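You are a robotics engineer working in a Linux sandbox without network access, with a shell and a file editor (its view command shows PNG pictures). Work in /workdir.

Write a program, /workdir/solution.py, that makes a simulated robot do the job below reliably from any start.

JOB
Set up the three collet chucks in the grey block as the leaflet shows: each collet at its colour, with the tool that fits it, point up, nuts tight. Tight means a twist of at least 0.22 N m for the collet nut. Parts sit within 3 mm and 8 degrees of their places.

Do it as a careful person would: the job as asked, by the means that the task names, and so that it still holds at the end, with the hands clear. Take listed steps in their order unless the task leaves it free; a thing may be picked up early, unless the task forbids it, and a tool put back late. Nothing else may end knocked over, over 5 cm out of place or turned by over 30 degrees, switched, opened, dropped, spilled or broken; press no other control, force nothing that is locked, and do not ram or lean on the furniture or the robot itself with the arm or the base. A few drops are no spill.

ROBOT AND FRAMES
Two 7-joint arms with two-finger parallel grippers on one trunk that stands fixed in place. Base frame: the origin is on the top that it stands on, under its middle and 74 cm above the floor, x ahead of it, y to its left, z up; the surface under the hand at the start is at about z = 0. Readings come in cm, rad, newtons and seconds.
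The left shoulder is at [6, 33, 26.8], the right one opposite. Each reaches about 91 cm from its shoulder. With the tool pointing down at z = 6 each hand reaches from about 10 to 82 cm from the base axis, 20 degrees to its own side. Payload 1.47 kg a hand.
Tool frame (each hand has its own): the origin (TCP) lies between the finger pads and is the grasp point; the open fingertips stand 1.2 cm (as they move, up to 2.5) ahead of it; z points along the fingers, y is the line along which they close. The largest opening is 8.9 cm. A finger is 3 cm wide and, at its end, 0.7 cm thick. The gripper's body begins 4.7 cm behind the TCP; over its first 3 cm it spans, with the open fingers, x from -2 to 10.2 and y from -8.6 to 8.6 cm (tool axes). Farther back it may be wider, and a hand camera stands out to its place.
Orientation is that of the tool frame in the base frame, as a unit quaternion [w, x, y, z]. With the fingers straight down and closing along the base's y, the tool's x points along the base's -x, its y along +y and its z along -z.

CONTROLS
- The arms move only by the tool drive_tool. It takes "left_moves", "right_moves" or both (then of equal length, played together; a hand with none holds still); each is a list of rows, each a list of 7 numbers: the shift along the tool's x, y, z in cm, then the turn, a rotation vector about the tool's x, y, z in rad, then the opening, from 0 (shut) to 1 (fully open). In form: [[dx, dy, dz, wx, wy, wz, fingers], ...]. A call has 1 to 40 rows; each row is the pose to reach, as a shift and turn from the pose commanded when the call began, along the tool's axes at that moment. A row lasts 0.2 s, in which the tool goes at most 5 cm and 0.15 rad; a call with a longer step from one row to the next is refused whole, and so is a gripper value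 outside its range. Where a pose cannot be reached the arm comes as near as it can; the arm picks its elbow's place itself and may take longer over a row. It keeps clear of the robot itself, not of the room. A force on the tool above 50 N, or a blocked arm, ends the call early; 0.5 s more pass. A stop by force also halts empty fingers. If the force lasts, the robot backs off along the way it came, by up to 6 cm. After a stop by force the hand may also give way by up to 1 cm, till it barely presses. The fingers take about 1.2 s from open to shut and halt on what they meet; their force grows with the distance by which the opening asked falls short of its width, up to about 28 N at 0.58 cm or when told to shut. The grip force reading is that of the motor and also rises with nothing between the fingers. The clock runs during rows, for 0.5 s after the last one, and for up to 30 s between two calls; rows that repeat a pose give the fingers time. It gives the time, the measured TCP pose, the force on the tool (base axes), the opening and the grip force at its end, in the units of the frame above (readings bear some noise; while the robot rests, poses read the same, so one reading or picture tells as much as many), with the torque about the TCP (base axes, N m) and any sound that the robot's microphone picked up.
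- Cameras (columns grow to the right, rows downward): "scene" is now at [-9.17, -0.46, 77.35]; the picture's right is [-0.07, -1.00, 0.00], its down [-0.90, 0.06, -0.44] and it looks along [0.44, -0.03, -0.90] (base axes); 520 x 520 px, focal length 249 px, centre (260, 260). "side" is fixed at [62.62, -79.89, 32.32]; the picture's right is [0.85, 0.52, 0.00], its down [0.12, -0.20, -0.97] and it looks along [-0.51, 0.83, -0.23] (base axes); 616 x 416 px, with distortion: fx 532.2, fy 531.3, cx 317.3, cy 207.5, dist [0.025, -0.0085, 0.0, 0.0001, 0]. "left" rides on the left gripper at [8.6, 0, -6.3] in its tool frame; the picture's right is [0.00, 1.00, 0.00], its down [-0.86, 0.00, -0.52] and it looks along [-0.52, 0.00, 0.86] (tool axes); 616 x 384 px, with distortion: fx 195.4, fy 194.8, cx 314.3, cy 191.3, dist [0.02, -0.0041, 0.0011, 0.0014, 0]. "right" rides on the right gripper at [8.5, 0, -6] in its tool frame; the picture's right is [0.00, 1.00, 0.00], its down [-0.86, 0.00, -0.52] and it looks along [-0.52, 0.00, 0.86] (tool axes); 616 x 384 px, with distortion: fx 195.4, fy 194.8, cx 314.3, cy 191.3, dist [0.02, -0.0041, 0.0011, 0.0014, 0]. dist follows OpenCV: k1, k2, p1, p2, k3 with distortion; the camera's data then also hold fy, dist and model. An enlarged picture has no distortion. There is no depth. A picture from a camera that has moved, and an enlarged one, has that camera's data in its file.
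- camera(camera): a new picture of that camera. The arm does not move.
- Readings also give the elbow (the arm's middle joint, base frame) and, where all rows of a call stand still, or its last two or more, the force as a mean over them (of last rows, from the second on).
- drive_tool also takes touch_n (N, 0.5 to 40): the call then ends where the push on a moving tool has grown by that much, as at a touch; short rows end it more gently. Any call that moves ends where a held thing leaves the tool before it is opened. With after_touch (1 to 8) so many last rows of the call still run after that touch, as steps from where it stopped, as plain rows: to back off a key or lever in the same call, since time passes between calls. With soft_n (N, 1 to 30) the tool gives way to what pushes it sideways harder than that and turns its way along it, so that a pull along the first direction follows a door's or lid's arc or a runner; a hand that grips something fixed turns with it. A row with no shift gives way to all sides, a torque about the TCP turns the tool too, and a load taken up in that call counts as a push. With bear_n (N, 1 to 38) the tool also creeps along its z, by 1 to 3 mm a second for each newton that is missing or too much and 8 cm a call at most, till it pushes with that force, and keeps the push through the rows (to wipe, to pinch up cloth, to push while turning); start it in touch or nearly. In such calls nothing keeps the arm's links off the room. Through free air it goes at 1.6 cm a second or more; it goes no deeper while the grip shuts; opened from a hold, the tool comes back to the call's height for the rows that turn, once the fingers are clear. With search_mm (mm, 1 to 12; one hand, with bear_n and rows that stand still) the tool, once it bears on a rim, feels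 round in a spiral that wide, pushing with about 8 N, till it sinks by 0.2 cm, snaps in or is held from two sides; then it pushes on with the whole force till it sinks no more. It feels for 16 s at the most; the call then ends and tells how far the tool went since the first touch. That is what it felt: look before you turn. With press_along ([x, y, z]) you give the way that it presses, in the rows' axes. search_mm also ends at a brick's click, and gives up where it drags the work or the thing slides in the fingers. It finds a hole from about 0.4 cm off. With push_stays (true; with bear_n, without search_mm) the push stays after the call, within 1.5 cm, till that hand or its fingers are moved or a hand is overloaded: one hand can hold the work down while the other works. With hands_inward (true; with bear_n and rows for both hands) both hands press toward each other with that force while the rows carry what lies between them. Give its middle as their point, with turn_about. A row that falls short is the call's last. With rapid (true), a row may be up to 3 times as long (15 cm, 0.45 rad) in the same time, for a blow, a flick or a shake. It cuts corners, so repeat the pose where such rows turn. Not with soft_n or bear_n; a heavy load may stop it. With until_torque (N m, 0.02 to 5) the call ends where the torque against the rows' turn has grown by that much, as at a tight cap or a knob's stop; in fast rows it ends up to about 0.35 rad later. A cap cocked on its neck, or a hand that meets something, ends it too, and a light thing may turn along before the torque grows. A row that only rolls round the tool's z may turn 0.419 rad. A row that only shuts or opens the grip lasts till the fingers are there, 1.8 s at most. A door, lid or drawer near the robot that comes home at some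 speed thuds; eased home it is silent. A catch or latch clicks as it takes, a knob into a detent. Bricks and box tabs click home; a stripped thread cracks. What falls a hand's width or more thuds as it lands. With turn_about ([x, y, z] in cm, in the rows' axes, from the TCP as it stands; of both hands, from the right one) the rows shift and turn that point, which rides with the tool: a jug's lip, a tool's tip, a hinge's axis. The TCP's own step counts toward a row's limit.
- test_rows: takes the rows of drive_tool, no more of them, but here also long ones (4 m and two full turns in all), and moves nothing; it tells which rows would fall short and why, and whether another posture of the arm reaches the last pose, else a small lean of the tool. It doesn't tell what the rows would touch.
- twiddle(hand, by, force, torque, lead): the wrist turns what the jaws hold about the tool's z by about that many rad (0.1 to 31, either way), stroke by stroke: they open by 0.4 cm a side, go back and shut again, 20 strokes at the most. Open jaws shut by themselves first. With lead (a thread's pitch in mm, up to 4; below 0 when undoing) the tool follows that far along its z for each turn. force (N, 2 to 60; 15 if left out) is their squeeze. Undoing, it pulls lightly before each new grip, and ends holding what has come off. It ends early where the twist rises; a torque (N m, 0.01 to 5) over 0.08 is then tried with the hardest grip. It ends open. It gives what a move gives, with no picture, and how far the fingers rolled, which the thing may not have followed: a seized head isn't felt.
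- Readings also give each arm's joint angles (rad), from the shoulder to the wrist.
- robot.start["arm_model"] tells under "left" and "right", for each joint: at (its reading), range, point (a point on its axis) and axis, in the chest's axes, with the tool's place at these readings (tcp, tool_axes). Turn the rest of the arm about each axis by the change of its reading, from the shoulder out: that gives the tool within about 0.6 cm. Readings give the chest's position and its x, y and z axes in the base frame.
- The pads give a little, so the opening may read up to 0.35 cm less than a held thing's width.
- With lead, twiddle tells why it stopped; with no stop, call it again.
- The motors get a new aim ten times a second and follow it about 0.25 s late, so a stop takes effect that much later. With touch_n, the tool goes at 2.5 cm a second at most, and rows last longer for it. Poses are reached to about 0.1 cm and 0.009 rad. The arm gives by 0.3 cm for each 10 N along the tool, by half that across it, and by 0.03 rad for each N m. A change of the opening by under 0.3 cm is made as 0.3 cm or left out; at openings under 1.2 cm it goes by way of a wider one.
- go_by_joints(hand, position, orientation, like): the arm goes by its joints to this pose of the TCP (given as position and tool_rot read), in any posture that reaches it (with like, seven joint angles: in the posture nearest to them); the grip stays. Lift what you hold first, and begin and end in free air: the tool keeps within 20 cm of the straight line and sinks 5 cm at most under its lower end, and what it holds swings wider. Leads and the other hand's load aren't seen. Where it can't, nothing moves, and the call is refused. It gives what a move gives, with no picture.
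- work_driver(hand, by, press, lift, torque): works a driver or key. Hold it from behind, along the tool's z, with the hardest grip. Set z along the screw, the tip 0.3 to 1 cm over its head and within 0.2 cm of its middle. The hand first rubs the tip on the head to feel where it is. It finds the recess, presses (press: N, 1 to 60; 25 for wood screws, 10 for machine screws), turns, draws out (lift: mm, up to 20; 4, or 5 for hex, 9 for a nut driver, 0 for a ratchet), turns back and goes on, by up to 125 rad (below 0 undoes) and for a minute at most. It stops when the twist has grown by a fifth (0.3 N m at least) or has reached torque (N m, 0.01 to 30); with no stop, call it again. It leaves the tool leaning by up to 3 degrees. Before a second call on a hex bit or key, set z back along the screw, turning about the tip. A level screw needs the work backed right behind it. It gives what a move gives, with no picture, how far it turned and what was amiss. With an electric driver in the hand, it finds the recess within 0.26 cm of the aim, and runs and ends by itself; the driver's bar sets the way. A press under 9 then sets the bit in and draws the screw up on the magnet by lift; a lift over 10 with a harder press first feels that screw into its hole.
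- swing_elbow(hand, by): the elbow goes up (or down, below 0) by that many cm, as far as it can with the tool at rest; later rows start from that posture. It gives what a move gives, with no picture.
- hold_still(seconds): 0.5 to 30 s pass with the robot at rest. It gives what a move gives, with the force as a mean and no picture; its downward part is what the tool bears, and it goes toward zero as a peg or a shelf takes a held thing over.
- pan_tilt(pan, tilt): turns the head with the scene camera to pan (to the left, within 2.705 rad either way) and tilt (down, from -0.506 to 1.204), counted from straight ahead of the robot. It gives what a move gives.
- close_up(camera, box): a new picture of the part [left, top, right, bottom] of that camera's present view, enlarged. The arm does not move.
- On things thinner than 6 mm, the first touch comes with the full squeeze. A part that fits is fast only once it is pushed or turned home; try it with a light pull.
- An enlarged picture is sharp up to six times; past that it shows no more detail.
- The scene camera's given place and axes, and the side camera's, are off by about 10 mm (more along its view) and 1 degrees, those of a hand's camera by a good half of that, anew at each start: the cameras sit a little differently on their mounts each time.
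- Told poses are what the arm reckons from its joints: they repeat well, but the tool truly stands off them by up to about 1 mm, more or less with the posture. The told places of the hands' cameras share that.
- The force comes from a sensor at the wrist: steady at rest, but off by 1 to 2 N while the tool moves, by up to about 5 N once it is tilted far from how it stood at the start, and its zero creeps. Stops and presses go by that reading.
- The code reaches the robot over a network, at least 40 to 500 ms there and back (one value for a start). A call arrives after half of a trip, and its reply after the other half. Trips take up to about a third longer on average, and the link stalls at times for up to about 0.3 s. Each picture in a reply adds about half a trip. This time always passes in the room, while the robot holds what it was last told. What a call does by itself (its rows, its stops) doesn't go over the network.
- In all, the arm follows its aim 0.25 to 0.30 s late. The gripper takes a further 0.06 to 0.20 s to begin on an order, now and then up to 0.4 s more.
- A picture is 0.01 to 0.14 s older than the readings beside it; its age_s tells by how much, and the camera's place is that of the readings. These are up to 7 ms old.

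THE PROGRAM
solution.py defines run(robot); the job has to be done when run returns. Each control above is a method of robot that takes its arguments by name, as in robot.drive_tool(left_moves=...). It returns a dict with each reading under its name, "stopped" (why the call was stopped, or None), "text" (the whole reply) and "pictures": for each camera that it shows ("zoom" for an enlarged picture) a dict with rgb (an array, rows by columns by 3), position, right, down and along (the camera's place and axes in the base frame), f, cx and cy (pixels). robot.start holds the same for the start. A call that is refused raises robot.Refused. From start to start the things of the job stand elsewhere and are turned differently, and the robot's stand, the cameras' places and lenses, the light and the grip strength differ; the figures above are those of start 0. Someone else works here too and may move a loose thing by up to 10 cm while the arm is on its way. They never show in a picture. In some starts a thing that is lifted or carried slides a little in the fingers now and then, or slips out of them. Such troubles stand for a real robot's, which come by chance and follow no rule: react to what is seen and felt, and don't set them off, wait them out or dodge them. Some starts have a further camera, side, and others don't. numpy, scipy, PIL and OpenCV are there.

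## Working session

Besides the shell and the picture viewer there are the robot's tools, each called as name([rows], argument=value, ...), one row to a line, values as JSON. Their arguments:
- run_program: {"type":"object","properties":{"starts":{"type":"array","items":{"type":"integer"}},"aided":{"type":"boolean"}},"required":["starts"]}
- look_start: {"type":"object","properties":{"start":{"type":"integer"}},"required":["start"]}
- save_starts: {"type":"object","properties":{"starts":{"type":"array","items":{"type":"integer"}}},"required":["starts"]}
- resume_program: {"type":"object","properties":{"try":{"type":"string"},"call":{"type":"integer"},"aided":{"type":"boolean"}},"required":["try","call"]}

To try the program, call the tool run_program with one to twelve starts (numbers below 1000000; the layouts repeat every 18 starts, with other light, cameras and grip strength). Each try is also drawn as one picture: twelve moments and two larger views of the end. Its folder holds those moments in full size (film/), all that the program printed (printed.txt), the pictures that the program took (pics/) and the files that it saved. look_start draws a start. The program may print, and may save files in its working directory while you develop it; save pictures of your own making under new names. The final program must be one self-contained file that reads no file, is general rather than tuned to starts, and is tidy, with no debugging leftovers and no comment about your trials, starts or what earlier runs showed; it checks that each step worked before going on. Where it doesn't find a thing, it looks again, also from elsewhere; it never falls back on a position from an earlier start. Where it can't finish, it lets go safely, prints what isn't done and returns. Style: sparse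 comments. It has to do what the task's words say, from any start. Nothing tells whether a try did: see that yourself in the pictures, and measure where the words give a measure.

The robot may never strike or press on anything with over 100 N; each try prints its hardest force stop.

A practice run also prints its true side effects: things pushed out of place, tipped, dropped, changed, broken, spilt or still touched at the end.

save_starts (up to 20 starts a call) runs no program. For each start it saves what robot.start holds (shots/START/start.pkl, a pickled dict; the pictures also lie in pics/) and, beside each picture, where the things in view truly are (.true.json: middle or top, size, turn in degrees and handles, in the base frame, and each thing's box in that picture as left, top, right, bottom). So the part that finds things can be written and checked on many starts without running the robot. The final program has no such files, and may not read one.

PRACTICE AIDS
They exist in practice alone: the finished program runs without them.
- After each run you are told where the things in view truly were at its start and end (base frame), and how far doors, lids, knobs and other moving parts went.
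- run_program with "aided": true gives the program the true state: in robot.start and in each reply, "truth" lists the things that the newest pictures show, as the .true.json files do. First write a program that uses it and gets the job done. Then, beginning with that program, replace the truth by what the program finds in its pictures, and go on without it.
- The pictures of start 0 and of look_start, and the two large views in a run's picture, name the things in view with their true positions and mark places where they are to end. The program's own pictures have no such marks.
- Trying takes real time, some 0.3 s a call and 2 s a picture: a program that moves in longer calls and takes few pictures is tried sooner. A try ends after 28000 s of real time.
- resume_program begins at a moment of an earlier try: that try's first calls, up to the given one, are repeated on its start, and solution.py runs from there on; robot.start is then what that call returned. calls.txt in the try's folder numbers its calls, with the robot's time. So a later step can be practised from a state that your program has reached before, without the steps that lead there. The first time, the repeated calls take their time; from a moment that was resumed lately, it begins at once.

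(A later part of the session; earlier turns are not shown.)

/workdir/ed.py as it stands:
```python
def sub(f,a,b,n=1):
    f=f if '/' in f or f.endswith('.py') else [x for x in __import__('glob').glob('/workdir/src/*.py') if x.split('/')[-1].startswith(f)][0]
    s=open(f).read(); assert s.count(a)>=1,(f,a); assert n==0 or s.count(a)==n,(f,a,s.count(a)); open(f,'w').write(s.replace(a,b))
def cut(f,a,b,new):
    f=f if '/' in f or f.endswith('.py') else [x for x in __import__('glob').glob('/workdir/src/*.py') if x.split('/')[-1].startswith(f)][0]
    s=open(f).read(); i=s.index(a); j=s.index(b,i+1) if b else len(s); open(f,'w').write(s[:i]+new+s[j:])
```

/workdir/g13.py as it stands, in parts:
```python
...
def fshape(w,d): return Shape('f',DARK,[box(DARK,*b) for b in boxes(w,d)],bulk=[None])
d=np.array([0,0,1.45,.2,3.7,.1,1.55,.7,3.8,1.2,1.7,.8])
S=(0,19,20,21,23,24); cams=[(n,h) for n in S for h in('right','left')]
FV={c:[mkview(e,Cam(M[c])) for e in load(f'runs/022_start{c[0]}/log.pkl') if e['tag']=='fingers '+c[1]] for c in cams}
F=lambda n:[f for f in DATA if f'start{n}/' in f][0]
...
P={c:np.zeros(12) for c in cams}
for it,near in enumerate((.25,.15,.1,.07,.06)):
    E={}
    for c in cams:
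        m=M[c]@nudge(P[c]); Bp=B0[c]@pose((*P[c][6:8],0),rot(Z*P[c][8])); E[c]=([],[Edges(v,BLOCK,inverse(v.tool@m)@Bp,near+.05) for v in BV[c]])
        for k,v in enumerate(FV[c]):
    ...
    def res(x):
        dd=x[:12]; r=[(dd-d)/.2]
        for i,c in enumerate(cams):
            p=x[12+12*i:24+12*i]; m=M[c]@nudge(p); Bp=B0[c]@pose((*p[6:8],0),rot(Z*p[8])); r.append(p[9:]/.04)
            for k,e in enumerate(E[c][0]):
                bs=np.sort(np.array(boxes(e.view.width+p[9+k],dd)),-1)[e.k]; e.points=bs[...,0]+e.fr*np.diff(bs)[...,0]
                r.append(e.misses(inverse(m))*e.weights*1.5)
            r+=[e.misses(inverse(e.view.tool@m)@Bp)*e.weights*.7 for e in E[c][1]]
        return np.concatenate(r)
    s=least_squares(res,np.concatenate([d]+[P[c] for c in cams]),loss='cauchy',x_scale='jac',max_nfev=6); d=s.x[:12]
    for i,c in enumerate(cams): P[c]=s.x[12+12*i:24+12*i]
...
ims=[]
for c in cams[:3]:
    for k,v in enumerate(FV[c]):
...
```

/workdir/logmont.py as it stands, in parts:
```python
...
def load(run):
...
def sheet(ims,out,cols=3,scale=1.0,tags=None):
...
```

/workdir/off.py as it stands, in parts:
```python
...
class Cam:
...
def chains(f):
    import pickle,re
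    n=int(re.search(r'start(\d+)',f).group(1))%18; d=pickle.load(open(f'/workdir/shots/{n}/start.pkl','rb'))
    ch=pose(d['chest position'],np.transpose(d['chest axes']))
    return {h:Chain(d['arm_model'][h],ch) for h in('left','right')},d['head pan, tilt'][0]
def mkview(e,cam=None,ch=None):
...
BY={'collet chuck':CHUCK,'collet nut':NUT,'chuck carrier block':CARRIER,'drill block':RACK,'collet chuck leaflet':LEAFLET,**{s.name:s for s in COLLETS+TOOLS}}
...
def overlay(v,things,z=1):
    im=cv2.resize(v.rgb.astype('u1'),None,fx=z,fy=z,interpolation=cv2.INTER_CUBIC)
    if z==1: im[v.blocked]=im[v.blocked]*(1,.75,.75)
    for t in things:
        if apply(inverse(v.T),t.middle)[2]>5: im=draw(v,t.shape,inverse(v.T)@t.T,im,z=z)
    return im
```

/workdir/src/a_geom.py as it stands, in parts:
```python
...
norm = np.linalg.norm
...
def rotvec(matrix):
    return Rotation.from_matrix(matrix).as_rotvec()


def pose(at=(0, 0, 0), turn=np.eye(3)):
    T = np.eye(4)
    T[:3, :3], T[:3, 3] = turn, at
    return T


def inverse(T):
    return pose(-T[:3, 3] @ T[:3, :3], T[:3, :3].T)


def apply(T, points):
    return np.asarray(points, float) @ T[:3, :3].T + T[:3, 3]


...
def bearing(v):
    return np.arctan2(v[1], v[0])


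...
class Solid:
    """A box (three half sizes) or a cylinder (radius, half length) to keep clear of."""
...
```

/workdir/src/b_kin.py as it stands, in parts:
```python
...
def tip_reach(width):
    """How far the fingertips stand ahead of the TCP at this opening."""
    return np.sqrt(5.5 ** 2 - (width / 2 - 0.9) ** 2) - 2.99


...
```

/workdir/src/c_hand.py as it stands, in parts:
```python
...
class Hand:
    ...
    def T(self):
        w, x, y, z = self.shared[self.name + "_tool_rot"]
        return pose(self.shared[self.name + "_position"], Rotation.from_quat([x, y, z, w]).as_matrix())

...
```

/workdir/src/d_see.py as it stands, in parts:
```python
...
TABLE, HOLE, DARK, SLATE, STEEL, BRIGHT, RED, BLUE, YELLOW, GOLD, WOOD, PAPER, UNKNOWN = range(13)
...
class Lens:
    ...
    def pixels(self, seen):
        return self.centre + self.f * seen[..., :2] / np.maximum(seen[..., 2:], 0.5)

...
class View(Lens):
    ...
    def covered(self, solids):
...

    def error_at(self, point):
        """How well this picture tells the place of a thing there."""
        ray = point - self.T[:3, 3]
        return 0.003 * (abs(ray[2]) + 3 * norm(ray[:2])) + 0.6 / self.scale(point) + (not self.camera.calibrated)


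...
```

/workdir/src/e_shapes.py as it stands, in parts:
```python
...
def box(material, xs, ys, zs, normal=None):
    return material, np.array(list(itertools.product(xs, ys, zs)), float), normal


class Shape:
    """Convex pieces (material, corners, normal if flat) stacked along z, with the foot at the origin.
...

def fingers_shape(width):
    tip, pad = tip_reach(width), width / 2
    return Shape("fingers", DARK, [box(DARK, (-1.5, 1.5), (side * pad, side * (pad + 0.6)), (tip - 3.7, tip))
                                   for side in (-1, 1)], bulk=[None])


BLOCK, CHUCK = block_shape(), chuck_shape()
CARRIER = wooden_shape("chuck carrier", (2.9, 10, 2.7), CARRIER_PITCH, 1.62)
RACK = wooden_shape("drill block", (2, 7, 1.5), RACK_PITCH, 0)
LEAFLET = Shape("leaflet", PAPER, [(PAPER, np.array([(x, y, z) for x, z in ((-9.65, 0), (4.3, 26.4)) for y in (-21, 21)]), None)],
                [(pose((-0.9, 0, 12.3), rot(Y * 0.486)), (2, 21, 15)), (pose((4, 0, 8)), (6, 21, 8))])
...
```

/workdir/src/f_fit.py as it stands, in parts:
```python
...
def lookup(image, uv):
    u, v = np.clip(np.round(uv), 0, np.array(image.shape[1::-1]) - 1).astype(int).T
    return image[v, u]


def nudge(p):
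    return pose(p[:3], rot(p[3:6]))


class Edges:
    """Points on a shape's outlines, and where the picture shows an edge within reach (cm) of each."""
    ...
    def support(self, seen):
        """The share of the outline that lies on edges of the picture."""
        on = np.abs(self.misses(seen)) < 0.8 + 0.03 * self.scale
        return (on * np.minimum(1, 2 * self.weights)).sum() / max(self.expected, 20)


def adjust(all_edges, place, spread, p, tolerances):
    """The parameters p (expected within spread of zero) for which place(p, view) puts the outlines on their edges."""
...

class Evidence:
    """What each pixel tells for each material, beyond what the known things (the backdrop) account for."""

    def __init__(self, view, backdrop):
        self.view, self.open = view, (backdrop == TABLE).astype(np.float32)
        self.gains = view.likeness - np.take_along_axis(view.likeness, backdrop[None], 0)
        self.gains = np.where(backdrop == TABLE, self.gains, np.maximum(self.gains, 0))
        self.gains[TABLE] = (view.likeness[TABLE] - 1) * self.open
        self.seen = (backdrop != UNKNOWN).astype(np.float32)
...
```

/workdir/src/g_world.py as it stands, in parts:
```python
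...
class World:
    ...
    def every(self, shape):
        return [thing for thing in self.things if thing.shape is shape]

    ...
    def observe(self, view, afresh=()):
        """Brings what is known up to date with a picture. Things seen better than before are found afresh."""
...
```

View /workdir/v/a.png

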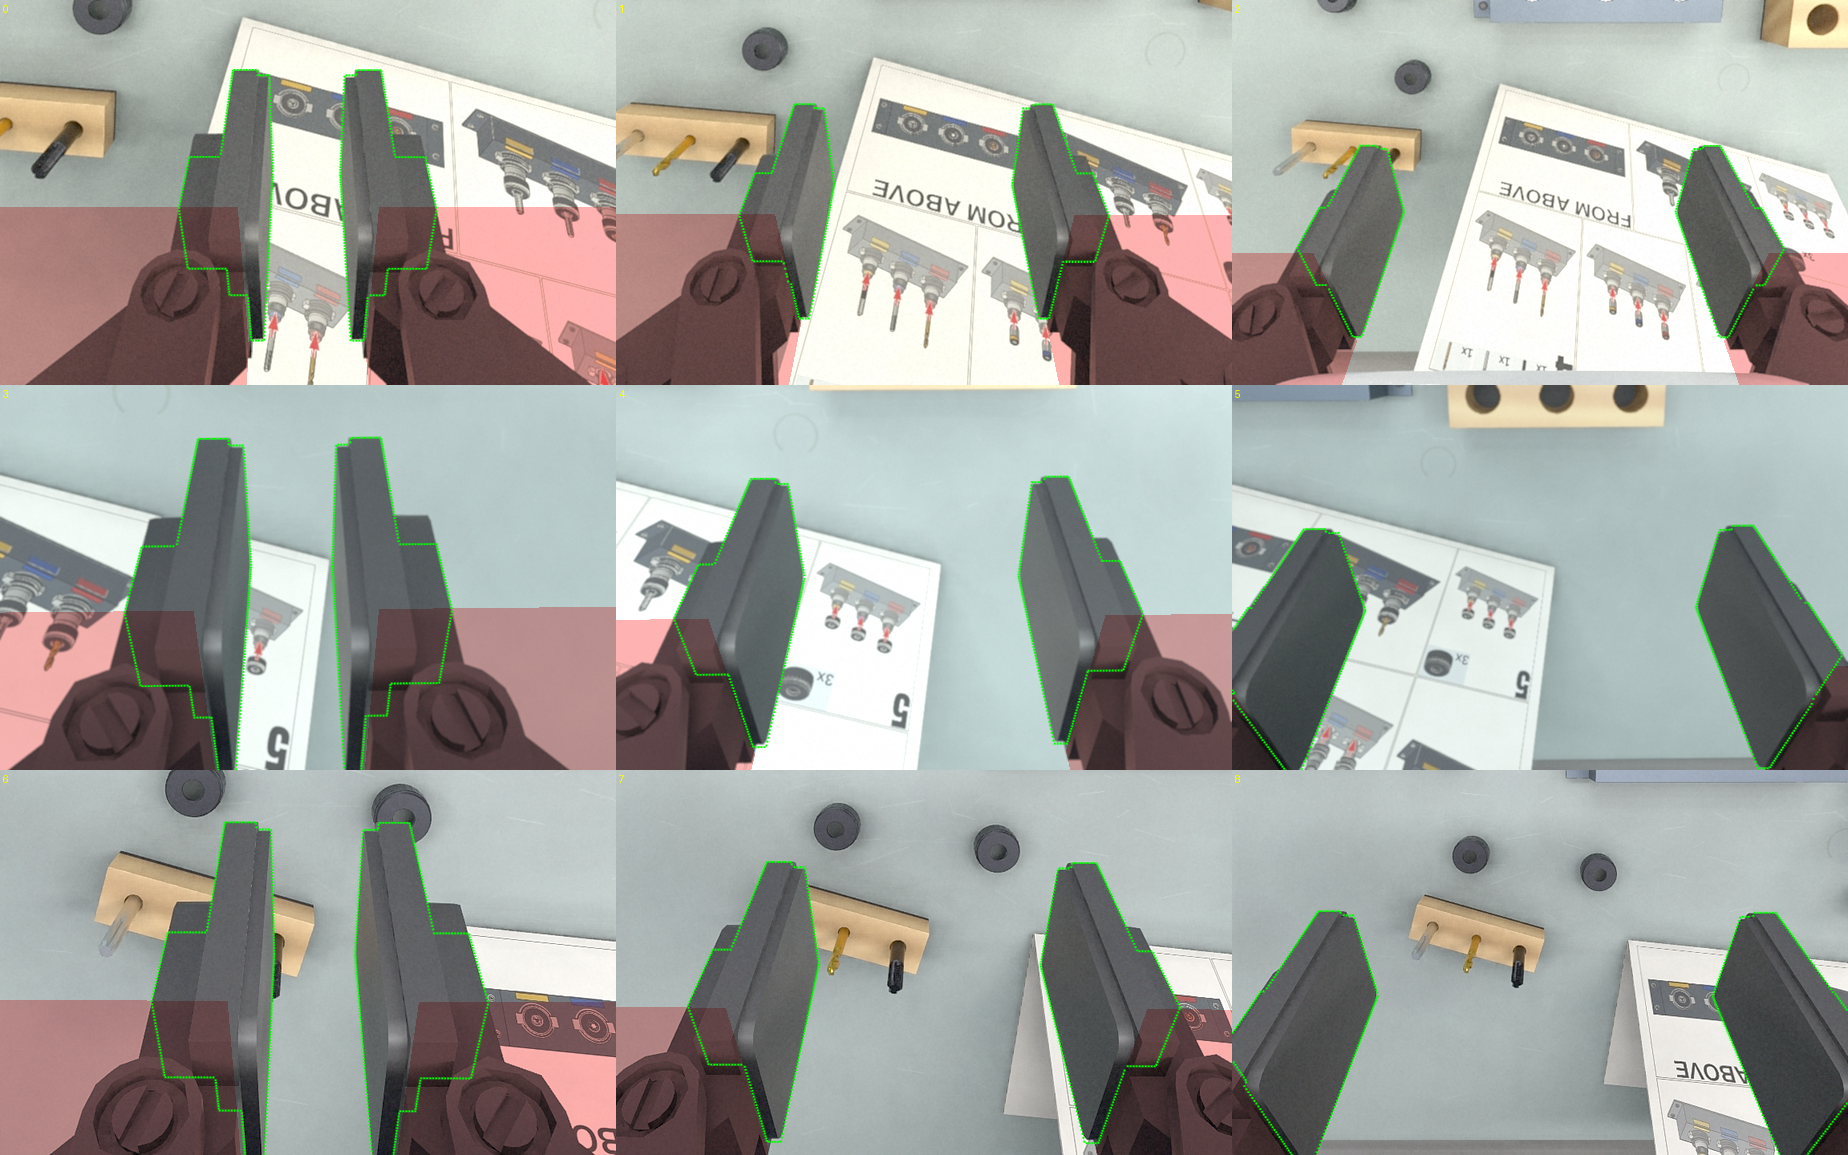

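View /workdir/start0/pics/000_scene.png

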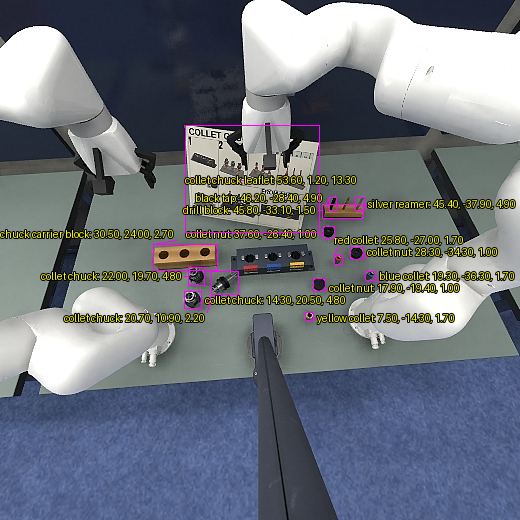

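```bash
cd /workdir; python3 - <<'E'
import re
s=open('g13.py').read()
s=s.replace("d=np.array([0,0,1.45,.2,3.7,.1,1.55,.7,3.8,1.2,1.7,.8])","d=np.array([-.16,0,1.405,.222,3.55,-.08,1.607,.7,3.7,1.35,1.05,.8])")
s=s.replace("for c in cams[:3]:","for c in [(21,'right'),(24,'right'),(24,'left')]:")
open('g13.py','w').write(s)
E
time python3 g13.py
```

```text
[-0.159  0.001  1.407  0.216  3.537 -0.079  1.605  0.699  3.759  1.366  1.042  0.815] 0.4980637096015554
[-0.159  0.001  1.407  0.216  3.537 -0.079  1.605  0.699  3.759  1.366  1.042  0.815] 0.4448144103333781
[-0.161  0.     1.418  0.206  3.517 -0.085  1.604  0.699  3.111  1.381  0.961  0.834] 0.27136275020974016
[-0.26  -0.023  1.38   0.217  3.464 -0.118  1.644  0.685  2.991  1.379  0.883  0.84 ] 0.20896985358459924
[-0.238 -0.019  1.38   0.222  3.48  -0.11   1.642  0.688  2.987  1.382  0.889  0.84 ] 0.19952612206971446
(0, 'right') [26.989 -4.951] 0.0 [ 0.042  0.051 -0.009] [0.16, 0.15, 0.22] [0.35, 0.3, 0.23]
(0, 'left') [27.088 -4.931] 0.12 [ 0.046  0.004 -0.005] [0.12, 0.15, 0.16] [0.29, 0.45, 0.48]
(19, 'right') [26.98   5.056] 0.05 [-0.234  0.007 -0.027] [1.47, 0.14, 0.16] [0.29, 0.44, 0.35]
(19, 'left') [26.938  5.034] -0.02 [ 0.041  0.019 -0.017] [0.12, 0.13, 0.12] [0.32, 0.31, 0.27]
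(20, 'right') [ 27.029 -20.006] 0.01 [ 0.059  0.026 -0.002] [0.09, 0.08, 0.11] [0.35, 0.41, 0.27]
(20, 'left') [ 26.978 -20.   ] 0.01 [ 0.056  0.016 -0.02 ] [0.13, 0.11, 0.1] [0.37, 0.37, 0.37]
(21, 'right') [ 22.076 -30.021] 0.63 [ 0.054 -0.071 -0.061] [2.05, 1.8, 1.72] [0.5, 0.59, 0.46]
(21, 'left') [ 22.046 -29.961] 0.06 [0.05  0.019 0.01 ] [0.12, 0.06, 0.22] [0.53, 0.47, 0.46]
(23, 'right') [26.939  5.07 ] 0.02 [ 0.043  0.01  -0.036] [0.12, 0.08, 0.11] [0.42, 0.35, 0.28]
(23, 'left') [26.981  5.017] -0.0 [ 0.019  0.018 -0.02 ] [0.11, 0.14, 0.12] [0.26, 0.34, 0.35]
(24, 'right') [ 21.996 -19.984] 0.04 [ 0.043 -0.004 -0.021] [0.1, 0.14, 0.16] [0.37, 0.61, 0.51]
(24, 'left') [ 22.032 -19.998] 0.06 [ 2.291  0.001 -0.031] [1.95, 0.07, 0.15] [0.4, 0.43, 0.35]<string>:150: RuntimeWarning: invalid value encountered in sqrt

real	0m30.047s
user	0m31.936s
sys	0m3.134s
```

View /workdir/v/a.png

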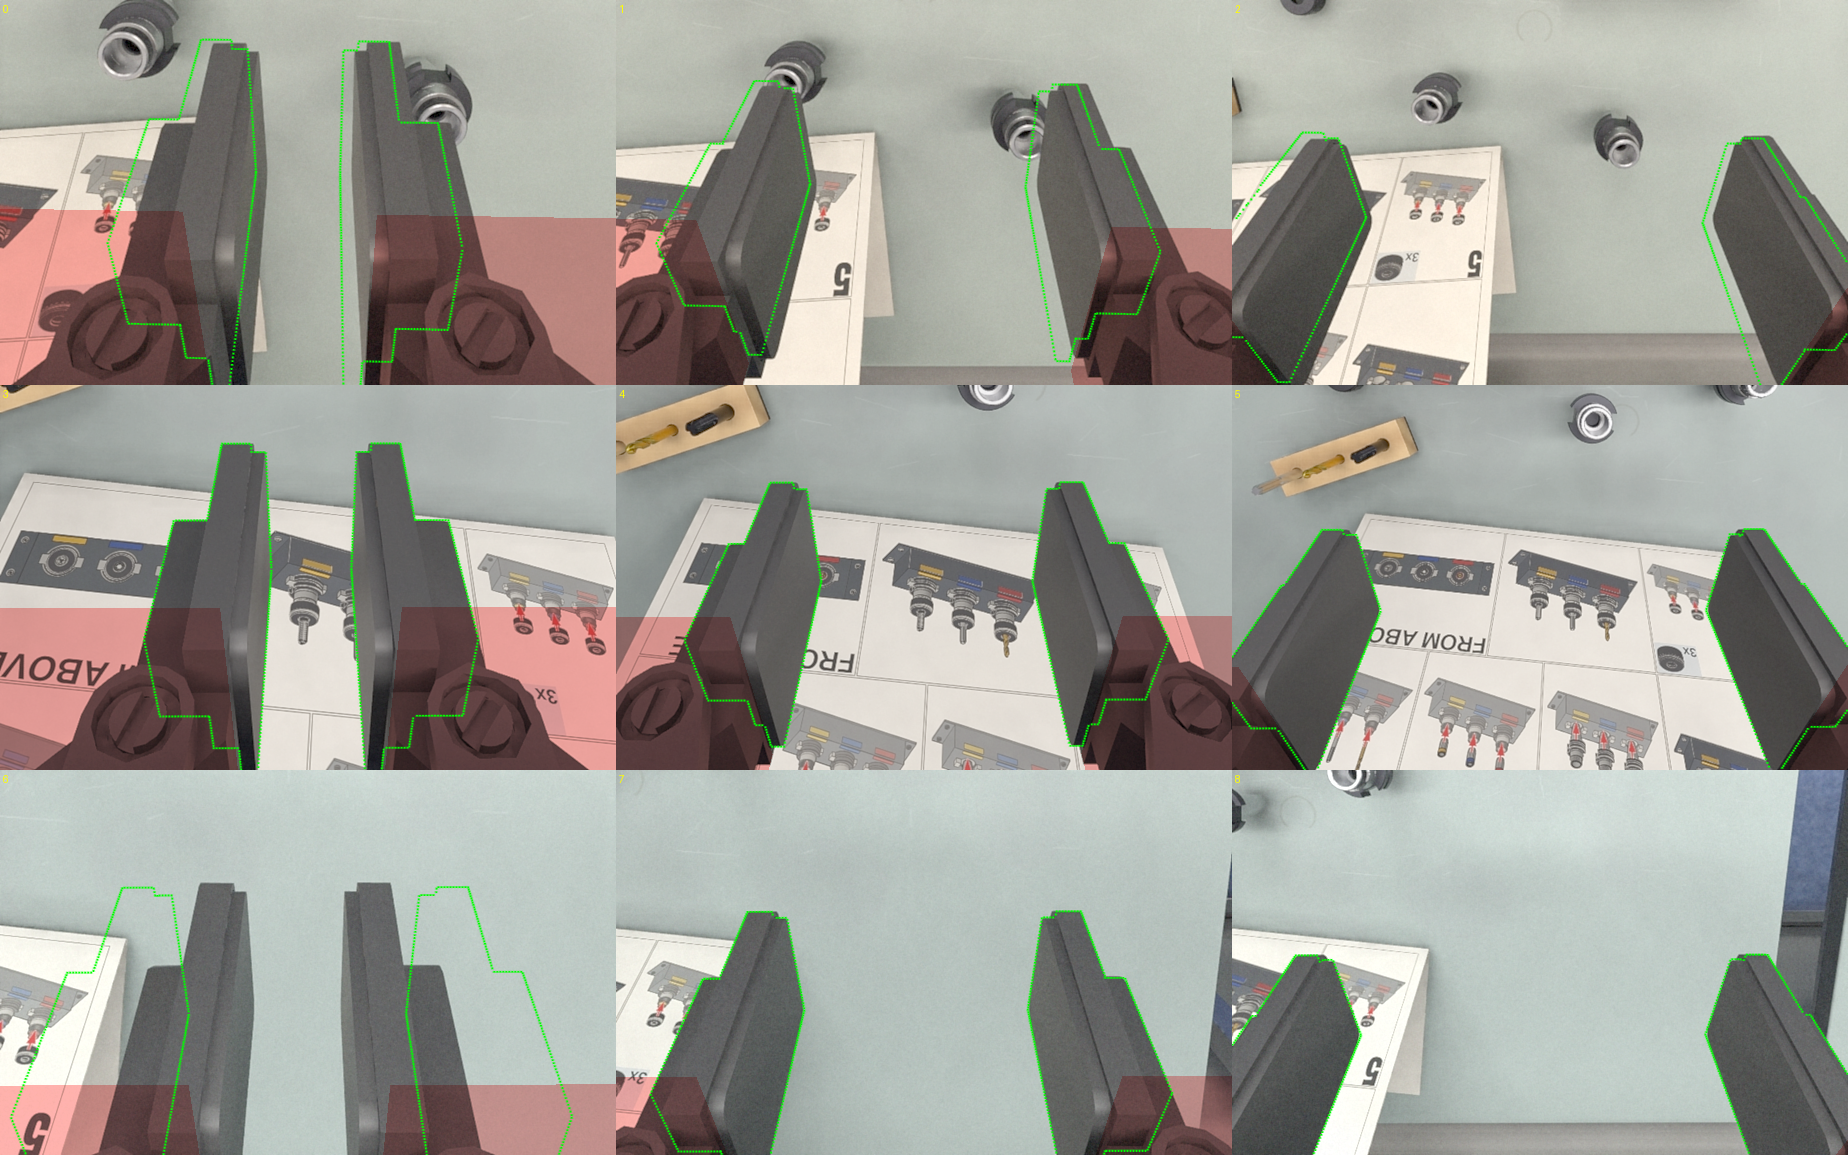

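```bash
cd /workdir; cat > g14.py <<'E'
exec(open('off.py').read())
S=(0,19,20,21,23,24); cams=[(n,h) for n in S for h in('right','left')]
for c in cams: print(c,[(e['asked'],e['width']) for e in load(f'runs/022_start{c[0]}/log.pkl') if e['tag']=='fingers '+c[1]])
E
python3 g14.py
```

```text
(0, 'right') [(1.5, 1.48), (5, 4.95), (8.88, 8.88)]
(0, 'left') [(1.5, 1.48), (5, 5.0), (8.88, 8.88)]
(19, 'right') [(1.5, 1.45), (5, 5.04), (8.88, 8.83)]
(19, 'left') [(1.5, 1.47), (5, 4.97), (8.88, 8.88)]
(20, 'right') [(1.5, 1.48), (5, 4.99), (8.88, 8.89)]
(20, 'left') [(1.5, 1.44), (5, 4.95), (8.88, 8.85)]
(21, 'right') [(1.5, 1.48), (5, 4.99), (8.88, 8.87)]
(21, 'left') [(1.5, 1.48), (5, 4.99), (8.88, 8.87)]
(23, 'right') [(1.5, 1.47), (5, 4.97), (8.88, 8.88)]
(23, 'left') [(1.5, 1.52), (5, 4.99), (8.88, 8.88)]
(24, 'right') [(1.5, 1.48), (5, 5.0), (8.88, 8.88)]
(24, 'left') [(1.5, 1.52), (5, 5.0), (8.88, 8.88)]
```

```bash
cd /workdir; python3 - <<'E'
from ed import *
cut('e_','def fingers_shape','BLOCK, CHUCK =','''def fingers_shape(width):
    tip, pad = tip_reach(width) - 0.2, width / 2
    layers = (1.4, 0, 0.21, 3.5, -0.1), (1.62, 0.21, 0.7, 3.5, 0), (0.83, 0.7, 1.38, 3.5, 0.92)
    return Shape("fingers", DARK, [box(DARK, (-x, x), (side * (pad + inner), side * (pad + outer)), (tip - back, tip - front))
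                                   for side in (-1, 1) for x, inner, outer, back, front in layers], bulk=[None])


''')
E
cat > g15.py <<'E'
exec(open('off.py').read())
def linkage(view):
    tip,pad=tip_reach(view.width),view.width/2
    return view.covered([Solid(view.tool@pose((0,s*(pad+2.2),tip-5.9)),(1.9,1.9,2.3)) for s in(-1,1)])
def calibrate(views,mount):
    shifts=np.array(list(itertools.product(np.arange(-1.2,1.21,.15),np.arange(-1.2,1.21,.15),np.arange(-3,3.1,.25))))
    score=0
    for view in views:
        view.T=view.tool@mount
        e=Edges(view,fingers_shape(view.width),inverse(mount),0,None,linkage(view))
        light=cv2.GaussianBlur(np.minimum(view.tones.mean(2),0.9),(0,0),0.05*e.scale)
        uv=view.pixels(apply(inverse(mount),e.points[::4])-shifts[:,None]); out=0.1*e.scale*e.normals[::4]
        inside=view.inside(uv).ravel()
        score=score+((lookup(light,(uv+out).reshape(-1,2))-lookup(light,(uv-out).reshape(-1,2)))*inside).reshape(len(shifts),-1).mean(1)
    mount=mount@pose(shifts[score.argmax()]); coarse=mount
    p=np.zeros(6)
    for near in(.2,.14,.1,.07,.06):
        E=[]
        for view in views:
            view.T=view.tool@mount@nudge(p); E.append(Edges(view,fingers_shape(view.width),inverse(mount@nudge(p)),near,None,linkage(view)))
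        tol=max(.5,.3*near*E[0].scale)
        p=adjust(E,lambda p,v:inverse(mount@nudge(p)),(1,1,1,.012,.012,.012),p,(2*tol,tol))
    return mount@nudge(p),[e.support(inverse(mount@nudge(p))) for e in E],p
if __name__=='__main__':
    S=(0,19,20,21,23,24); cams=[(n,h) for n in S for h in('right','left')]
    d,M=pickle.load(open('fing.pkl','rb')); out={}
    for c in cams:
        L=[e for e in load(f'runs/022_start{c[0]}/log.pkl') if e['tag']=='fingers '+c[1]]
        for e in L: e['width']=e['asked']
        V=[mkview(e) for e in L]; told=inverse(V[0].tool)@V[0].T; t0=time.time()
        m,sup,p=calibrate(V,told); D=inverse(M[c])@m; D0=inverse(told)@m; out[c]=m
        print(c,'vs joint',D[:3,3],np.degrees(rotvec(D[:3,:3])).round(2),'vs told',D0[:3,3].round(2),np.degrees(rotvec(D0[:3,:3])).round(2),np.round(sup,2),round(time.time()-t0,1))
    pickle.dump(out,open('mounts.pkl','wb'))
E
python3 g15.py
```

```text
(0, 'right') vs joint [ 0.016  0.076 -0.082] [ 0.47 -0.07  0.01] vs told [ 0.05 -0.23 -1.75] [ 0.55 -0.13  0.  ] [0.96 0.97 0.96] 0.3
(0, 'left') vs joint [ 0.011  0.075 -0.066] [ 0.52 -0.05  0.01] vs told [0.25 0.25 0.51] [0.08 0.28 0.46] [1.   0.99 0.97] 0.3
(19, 'right') vs joint [-0.008 -0.103 -0.05 ] [-0.51  0.03 -0.03] vs told [-0.15  0.3   0.8 ] [-0.08  0.06 -0.32] [0.9  0.89 0.98] 0.3
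(19, 'left') vs joint [ 0.003  0.107 -0.103] [ 0.66 -0.04 -0.02] vs told [-0.37  0.08 -0.86] [0.31 0.06 0.08] [0.96 0.94 0.92] 0.2
(20, 'right') vs joint [ 0.003  0.036 -0.031] [ 0.27 -0.03 -0.01] vs told [-0.31 -0.29  0.39] [ 1.12  0.56 -0.52] [0.97 0.98 0.94] 0.3
(20, 'left') vs joint [-0.025  0.068 -0.131] [ 0.49  0.1  -0.02] vs told [-0.34  0.49 -0.28] [ 0.09  0.07 -1.  ] [0.99 0.97 0.87] 0.3
(21, 'right') vs joint [-0.242 -0.07  -0.077] [-0.15  0.5   1.01] vs told [0.09 0.47 0.83] [ 0.08 -0.42  0.41] [0.95 0.97 0.97] 0.3
(21, 'left') vs joint [ 0.006  0.054 -0.043] [ 0.4  -0.    0.04] vs told [0.45 0.61 1.03] [ 0.62  0.96 -0.09] [1.   0.96 0.86] 0.3
(23, 'right') vs joint [-0.016  0.071 -0.12 ] [ 0.49  0.03 -0.05] vs told [-0.59 -0.42 -0.96] [ 0.25 -0.18  0.21] [0.98 0.99 0.99] 0.2
(23, 'left') vs joint [ 0.025 -0.017 -0.035] [-0.02 -0.11  0.01] vs told [ 0.36  0.38 -0.46] [ 1.    0.29 -0.56] [0.91 0.96 0.98] 0.3
(24, 'right') vs joint [ 0.016  0.003 -0.051] [ 0.11 -0.09 -0.01] vs told [-0.06  0.25  0.35] [0.58 0.07 0.09] [0.93 0.98 0.98] 0.2
(24, 'left') vs joint [ 0.017 -0.015 -0.047] [-0.01 -0.06  0.04] vs told [ 0.21 -0.57  0.98] [0.3  0.04 0.23] [1.   0.99 0.88] 0.3
```

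```bash
cd /workdir; python3 - <<'E'
s=open('g13.py').read()
s=s.replace("d=np.array([-.16,0,1.405,.222,3.55,-.08,1.607,.7,3.7,1.35,1.05,.8])","d=np.array([-.2,0,1.4,.21,3.5,-.1,1.62,.7,3.5,1.38,.92,.83])")
s=s.replace("[mkview(e,Cam(M[c])) for e in","[mkview(dict(e,width=e['asked']),Cam(M[c])) for e in")
s=s.replace("p[9:]/.04","p[9:]/.002").replace("(.25,.15,.1,.07,.06)","(.12,.1,.08,.07,.06,.06)").replace("near+.05","near+.05+.25*(it<2)").replace("max_nfev=6","max_nfev=8")
open('g13.py','w').write(s)
E
time python3 g13.py
```

```text
[-0.218 -0.007  1.416  0.191  3.499 -0.098  1.61   0.695  3.59   1.388  0.904  0.814] 0.2667179621733258
[-0.219 -0.007  1.414  0.207  3.495 -0.097  1.61   0.694  3.586  1.388  0.901  0.811] 0.24182382291274257
[-0.232 -0.015  1.384  0.219  3.479 -0.104  1.636  0.69   3.544  1.384  0.89   0.835] 0.20747716769036556
[-0.228 -0.015  1.383  0.22   3.48  -0.105  1.637  0.69   3.547  1.384  0.891  0.836] 0.2078252017371538
[-0.228 -0.015  1.383  0.22   3.48  -0.105  1.638  0.69   3.545  1.384  0.89   0.836] 0.20811150236802645
[-0.228 -0.015  1.383  0.222  3.48  -0.105  1.638  0.69   3.545  1.384  0.89   0.836] 0.20813354514639962
(0, 'right') [26.988 -4.951] 0.0 [ 0.013 -0.006 -0.011] [0.15, 0.14, 0.23] [0.34, 0.3, 0.22]
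(0, 'left') [27.088 -4.93 ] 0.12 [ 0.018 -0.    -0.005] [0.12, 0.13, 0.17] [0.3, 0.46, 0.47]
(19, 'right') [26.979  5.055] 0.03 [-0.027  0.037 -0.085] [0.11, 0.12, 0.16] [0.3, 0.42, 0.37]
(19, 'left') [26.938  5.034] -0.02 [ 0.001 -0.018 -0.023] [0.1, 0.13, 0.14] [0.34, 0.34, 0.28]
(20, 'right') [ 27.029 -20.006] 0.01 [0.028 0.007 0.   ] [0.1, 0.07, 0.1] [0.36, 0.4, 0.27]
(20, 'left') [ 26.977 -20.001] 0.02 [-0.012 -0.039 -0.05 ] [0.12, 0.11, 0.1] [0.37, 0.38, 0.38]
(21, 'right') [ 22.068 -29.959] -0.01 [ 0.022 -0.008 -0.03 ] [0.11, 0.1, 0.1] [0.57, 0.44, 0.43]
(21, 'left') [ 22.046 -29.961] 0.05 [ 0.022  0.003 -0.001] [0.12, 0.05, 0.24] [0.53, 0.48, 0.46]
(23, 'right') [26.939  5.071] 0.05 [ 0.003 -0.026 -0.038] [0.09, 0.1, 0.1] [0.41, 0.35, 0.31]
(23, 'left') [26.981  5.017] 0.0 [ 0.03   0.001 -0.024] [0.12, 0.13, 0.13] [0.28, 0.34, 0.35]
(24, 'right') [ 21.996 -19.984] 0.04 [ 0.014 -0.011 -0.024] [0.09, 0.14, 0.18] [0.37, 0.61, 0.51]
(24, 'left') [ 22.031 -19.998] 0.02 [ 0.03  -0.    -0.027] [0.08, 0.09, 0.19] [0.39, 0.44, 0.39]
real	0m50.476s
user	0m57.022s
sys	0m4.347s
```

```bash
cd /workdir; python3 - <<'E'
from ed import *
sub('e_','tip, pad = tip_reach(width) - 0.2, width / 2\n    layers = (1.4, 0, 0.21, 3.5, -0.1), (1.62, 0.21, 0.7, 3.5, 0), (0.83, 0.7, 1.38, 3.5, 0.92)',
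 'tip, pad = tip_reach(width) - 0.228, 0.497 * width\n    layers = (1.383, 0, 0.22, 3.48, -0.105), (1.638, 0.22, 0.687, 3.5, 0), (0.836, 0.687, 1.38, 3.5, 0.89)')
E
python3 g15.py
```

```text
(0, 'right') vs joint [ 0.015  0.093 -0.032] [ 0.45 -0.07  0.  ] vs told [ 0.05 -0.22 -1.69] [ 0.52 -0.12 -0.01] [0.95 0.96 0.97] 0.3
(0, 'left') vs joint [ 0.007  0.083 -0.02 ] [ 0.47 -0.04  0.01] vs told [0.25 0.25 0.56] [0.01 0.29 0.46] [0.99 0.99 0.97] 0.3
(19, 'right') vs joint [-0.023 -0.065 -0.028] [-0.36  0.11 -0.04] vs told [-0.16  0.34  0.83] [ 0.06  0.12 -0.31] [0.9  0.93 0.97] 0.3
(19, 'left') vs joint [ 0.003  0.116 -0.057] [ 0.61 -0.02 -0.02] vs told [-0.37  0.08 -0.81] [0.23 0.07 0.07] [0.96 0.94 0.92] 0.2
(20, 'right') vs joint [0.006 0.04  0.011] [ 0.2  -0.03  0.01] vs told [-0.31 -0.29  0.44] [ 1.04  0.56 -0.51] [0.97 0.97 0.95] 0.2
(20, 'left') vs joint [-0.019  0.08  -0.083] [ 0.47  0.09 -0.02] vs told [-0.34  0.49 -0.24] [ 0.06  0.06 -1.  ] [0.99 0.96 0.87] 0.3
(21, 'right') vs joint [ 0.011  0.001 -0.007] [-0.   -0.06 -0.  ] vs told [0.09 0.48 0.87] [ 0.07 -0.44  0.42] [0.95 0.97 0.96] 0.3
(21, 'left') vs joint [-0.001  0.062 -0.002] [0.36 0.   0.01] vs told [0.45 0.62 1.07] [ 0.57  0.96 -0.12] [1.   0.97 0.85] 0.3
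(23, 'right') vs joint [-0.006  0.083 -0.067] [ 0.45  0.02 -0.02] vs told [-0.59 -0.41 -0.9 ] [ 0.2  -0.16  0.23] [0.98 0.98 0.98] 0.2
(23, 'left') vs joint [ 0.018 -0.012  0.013] [-0.09 -0.09  0.  ] vs told [ 0.35  0.38 -0.41] [ 0.93  0.31 -0.58] [0.91 0.95 0.98] 0.3
(24, 'right') vs joint [ 0.017  0.008 -0.007] [ 0.04 -0.09  0.  ] vs told [-0.06  0.25  0.39] [0.5  0.07 0.09] [0.92 0.98 0.97] 0.4
(24, 'left') vs joint [ 0.005 -0.011  0.01 ] [-0.11 -0.03  0.  ] vs told [ 0.21 -0.57  1.02] [0.18 0.03 0.22] [1.   0.99 0.89] 0.3
```

```bash
cd /workdir; python3 - <<'E'
from ed import *
sub('f_','class Evidence:','''def mount_from_fingers(views, mount):
    """The camera's true pose in the tool frame, from pictures of its own fingers, and how well they bear it out."""
    def outline(view, mount, reach):
        view.T = view.tool @ mount
        return Edges(view, fingers_shape(view.width), inverse(mount), reach, None, view.linkage())

    aside = np.arange(-1.35, 1.4, 0.15)
    shifts, score = np.array(list(itertools.product(aside, aside, np.arange(-3.25, 3.3, 0.25)))), 0
    for view in views:
        edges = outline(view, mount, 0)
        light = cv2.GaussianBlur(np.minimum(view.tones.mean(2), 0.9), (0, 0), 0.05 * edges.scale)
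        uv = view.pixels(apply(inverse(mount), edges.points[::4]) - shifts[:, None])
        out = 0.1 * edges.scale * edges.normals[::4]
        score = score + ((lookup(light, uv + out) - lookup(light, uv - out)) * view.inside(uv)).mean(1)
    mount, p = mount @ pose(shifts[score.argmax()]), np.zeros(6)
    for reach in (0.2, 0.14, 0.1, 0.07, 0.06):
        all_edges = [outline(view, mount @ nudge(p), reach) for view in views]
        tolerance = max(0.5, 0.3 * reach * all_edges[0].scale)
        p = adjust(all_edges, lambda p, _: inverse(mount @ nudge(p)), [1] * 3 + [0.012] * 3, p, (2 * tolerance, tolerance))
    return mount @ nudge(p), np.mean([edges.support(inverse(mount @ nudge(p))) for edges in all_edges])


class Evidence:''')
sub('f_','''    u, v = np.clip(np.round(uv), 0, np.array(image.shape[1::-1]) - 1).astype(int).T
    return image[v, u]''','''    uv = np.clip(np.round(uv), 0, np.array(image.shape[1::-1]) - 1).astype(int)
    return image[uv[..., 1], uv[..., 0]]''')
sub('d_','''    def error_at(self, point):''','''    def linkage(self):
        """The pixels that the links behind the fingers may cover."""
        tip, pad = tip_reach(self.width), self.width / 2
        return self.covered([Solid(self.tool @ pose((0, side * (pad + 2.2), tip - 5.9)), (1.9, 1.9, 2.3)) for side in (-1, 1)])

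    def error_at(self, point):''')
E
cat > g16.py <<'E'
exec(open('off.py').read())
import json
ims=[]
for n in (0,19,20,21,23,24):
    f=f'runs/022_start{n}/log.pkl'; L=load(f); cams={}; ch=chains(f)
    for h in('right','left'):
        V=[mkview(dict(e,width=e['asked'])) for e in L if e['tag']=='fingers '+h]
        m,s=mount_from_fingers(V,inverse(V[0].tool)@V[0].T); cams[h]=Cam(m)
    truth={}
    for e in L:
        for t in e.get('truth') or []: truth[t['name'],tuple(np.round(np.array(t['centre'])/1.5))]=t
    W=World(); t0=time.time()
    for e in L:
        if e['tag'].split()[0] in sys.argv[1:]:
            v=mkview(e,cams[e['tag'].split()[1]],ch); W.observe(v); ims.append(overlay(v,W.things))
    errs=[]
    for u in truth.values():
        c=[norm((np.array(u['centre'])-t.middle)[:2]) for t in W.things if BY[u['name']] is t.shape]
        if 'leaf' in u['name'] and c: print('leaflet',W.every(LEAFLET)[0].T[:2,3],np.degrees(bearing(W.every(LEAFLET)[0].T[:,0])).round(1),u['centre'],u['yaw']+90)
        elif not c or min(c)>.3: errs.append((u['name'],round(float(min(c)),2) if c else None))
    print('==',n,round(time.time()-t0,1),len(W.things),[b.T[:2,3] for b in W.every(BLOCK)],errs)
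sheet(ims[:12],'v/a.png',3)
E
python3 g16.py survey
```

```text
leaflet [53.479  1.236] -15.9 [53.6, 1.2, 13.3] -16.0
== 0 11.7 16 [array([26.785, -4.93 ])] [('collet chuck', 0.3)]
== 19 15.2 15 [array([27.057,  5.115])] [('collet chuck', 0.41), ('red collet', 0.44), ('collet chuck', 0.37), ('chuck carrier block', 0.35), ('collet chuck leaflet', None)]
== 20 13.3 15 [array([ 26.971, -20.071])] [('collet chuck leaflet', None)]
== 21 13.6 14 [array([ 22.063, -29.933])] [('blue collet', None), ('collet chuck leaflet', None)]
== 23 14.5 15 [array([26.792,  5.143])] [('collet chuck leaflet', None)]
== 24 13.6 14 [array([ 21.936, -20.014])] [('yellow collet', None), ('collet chuck leaflet', None)]
```

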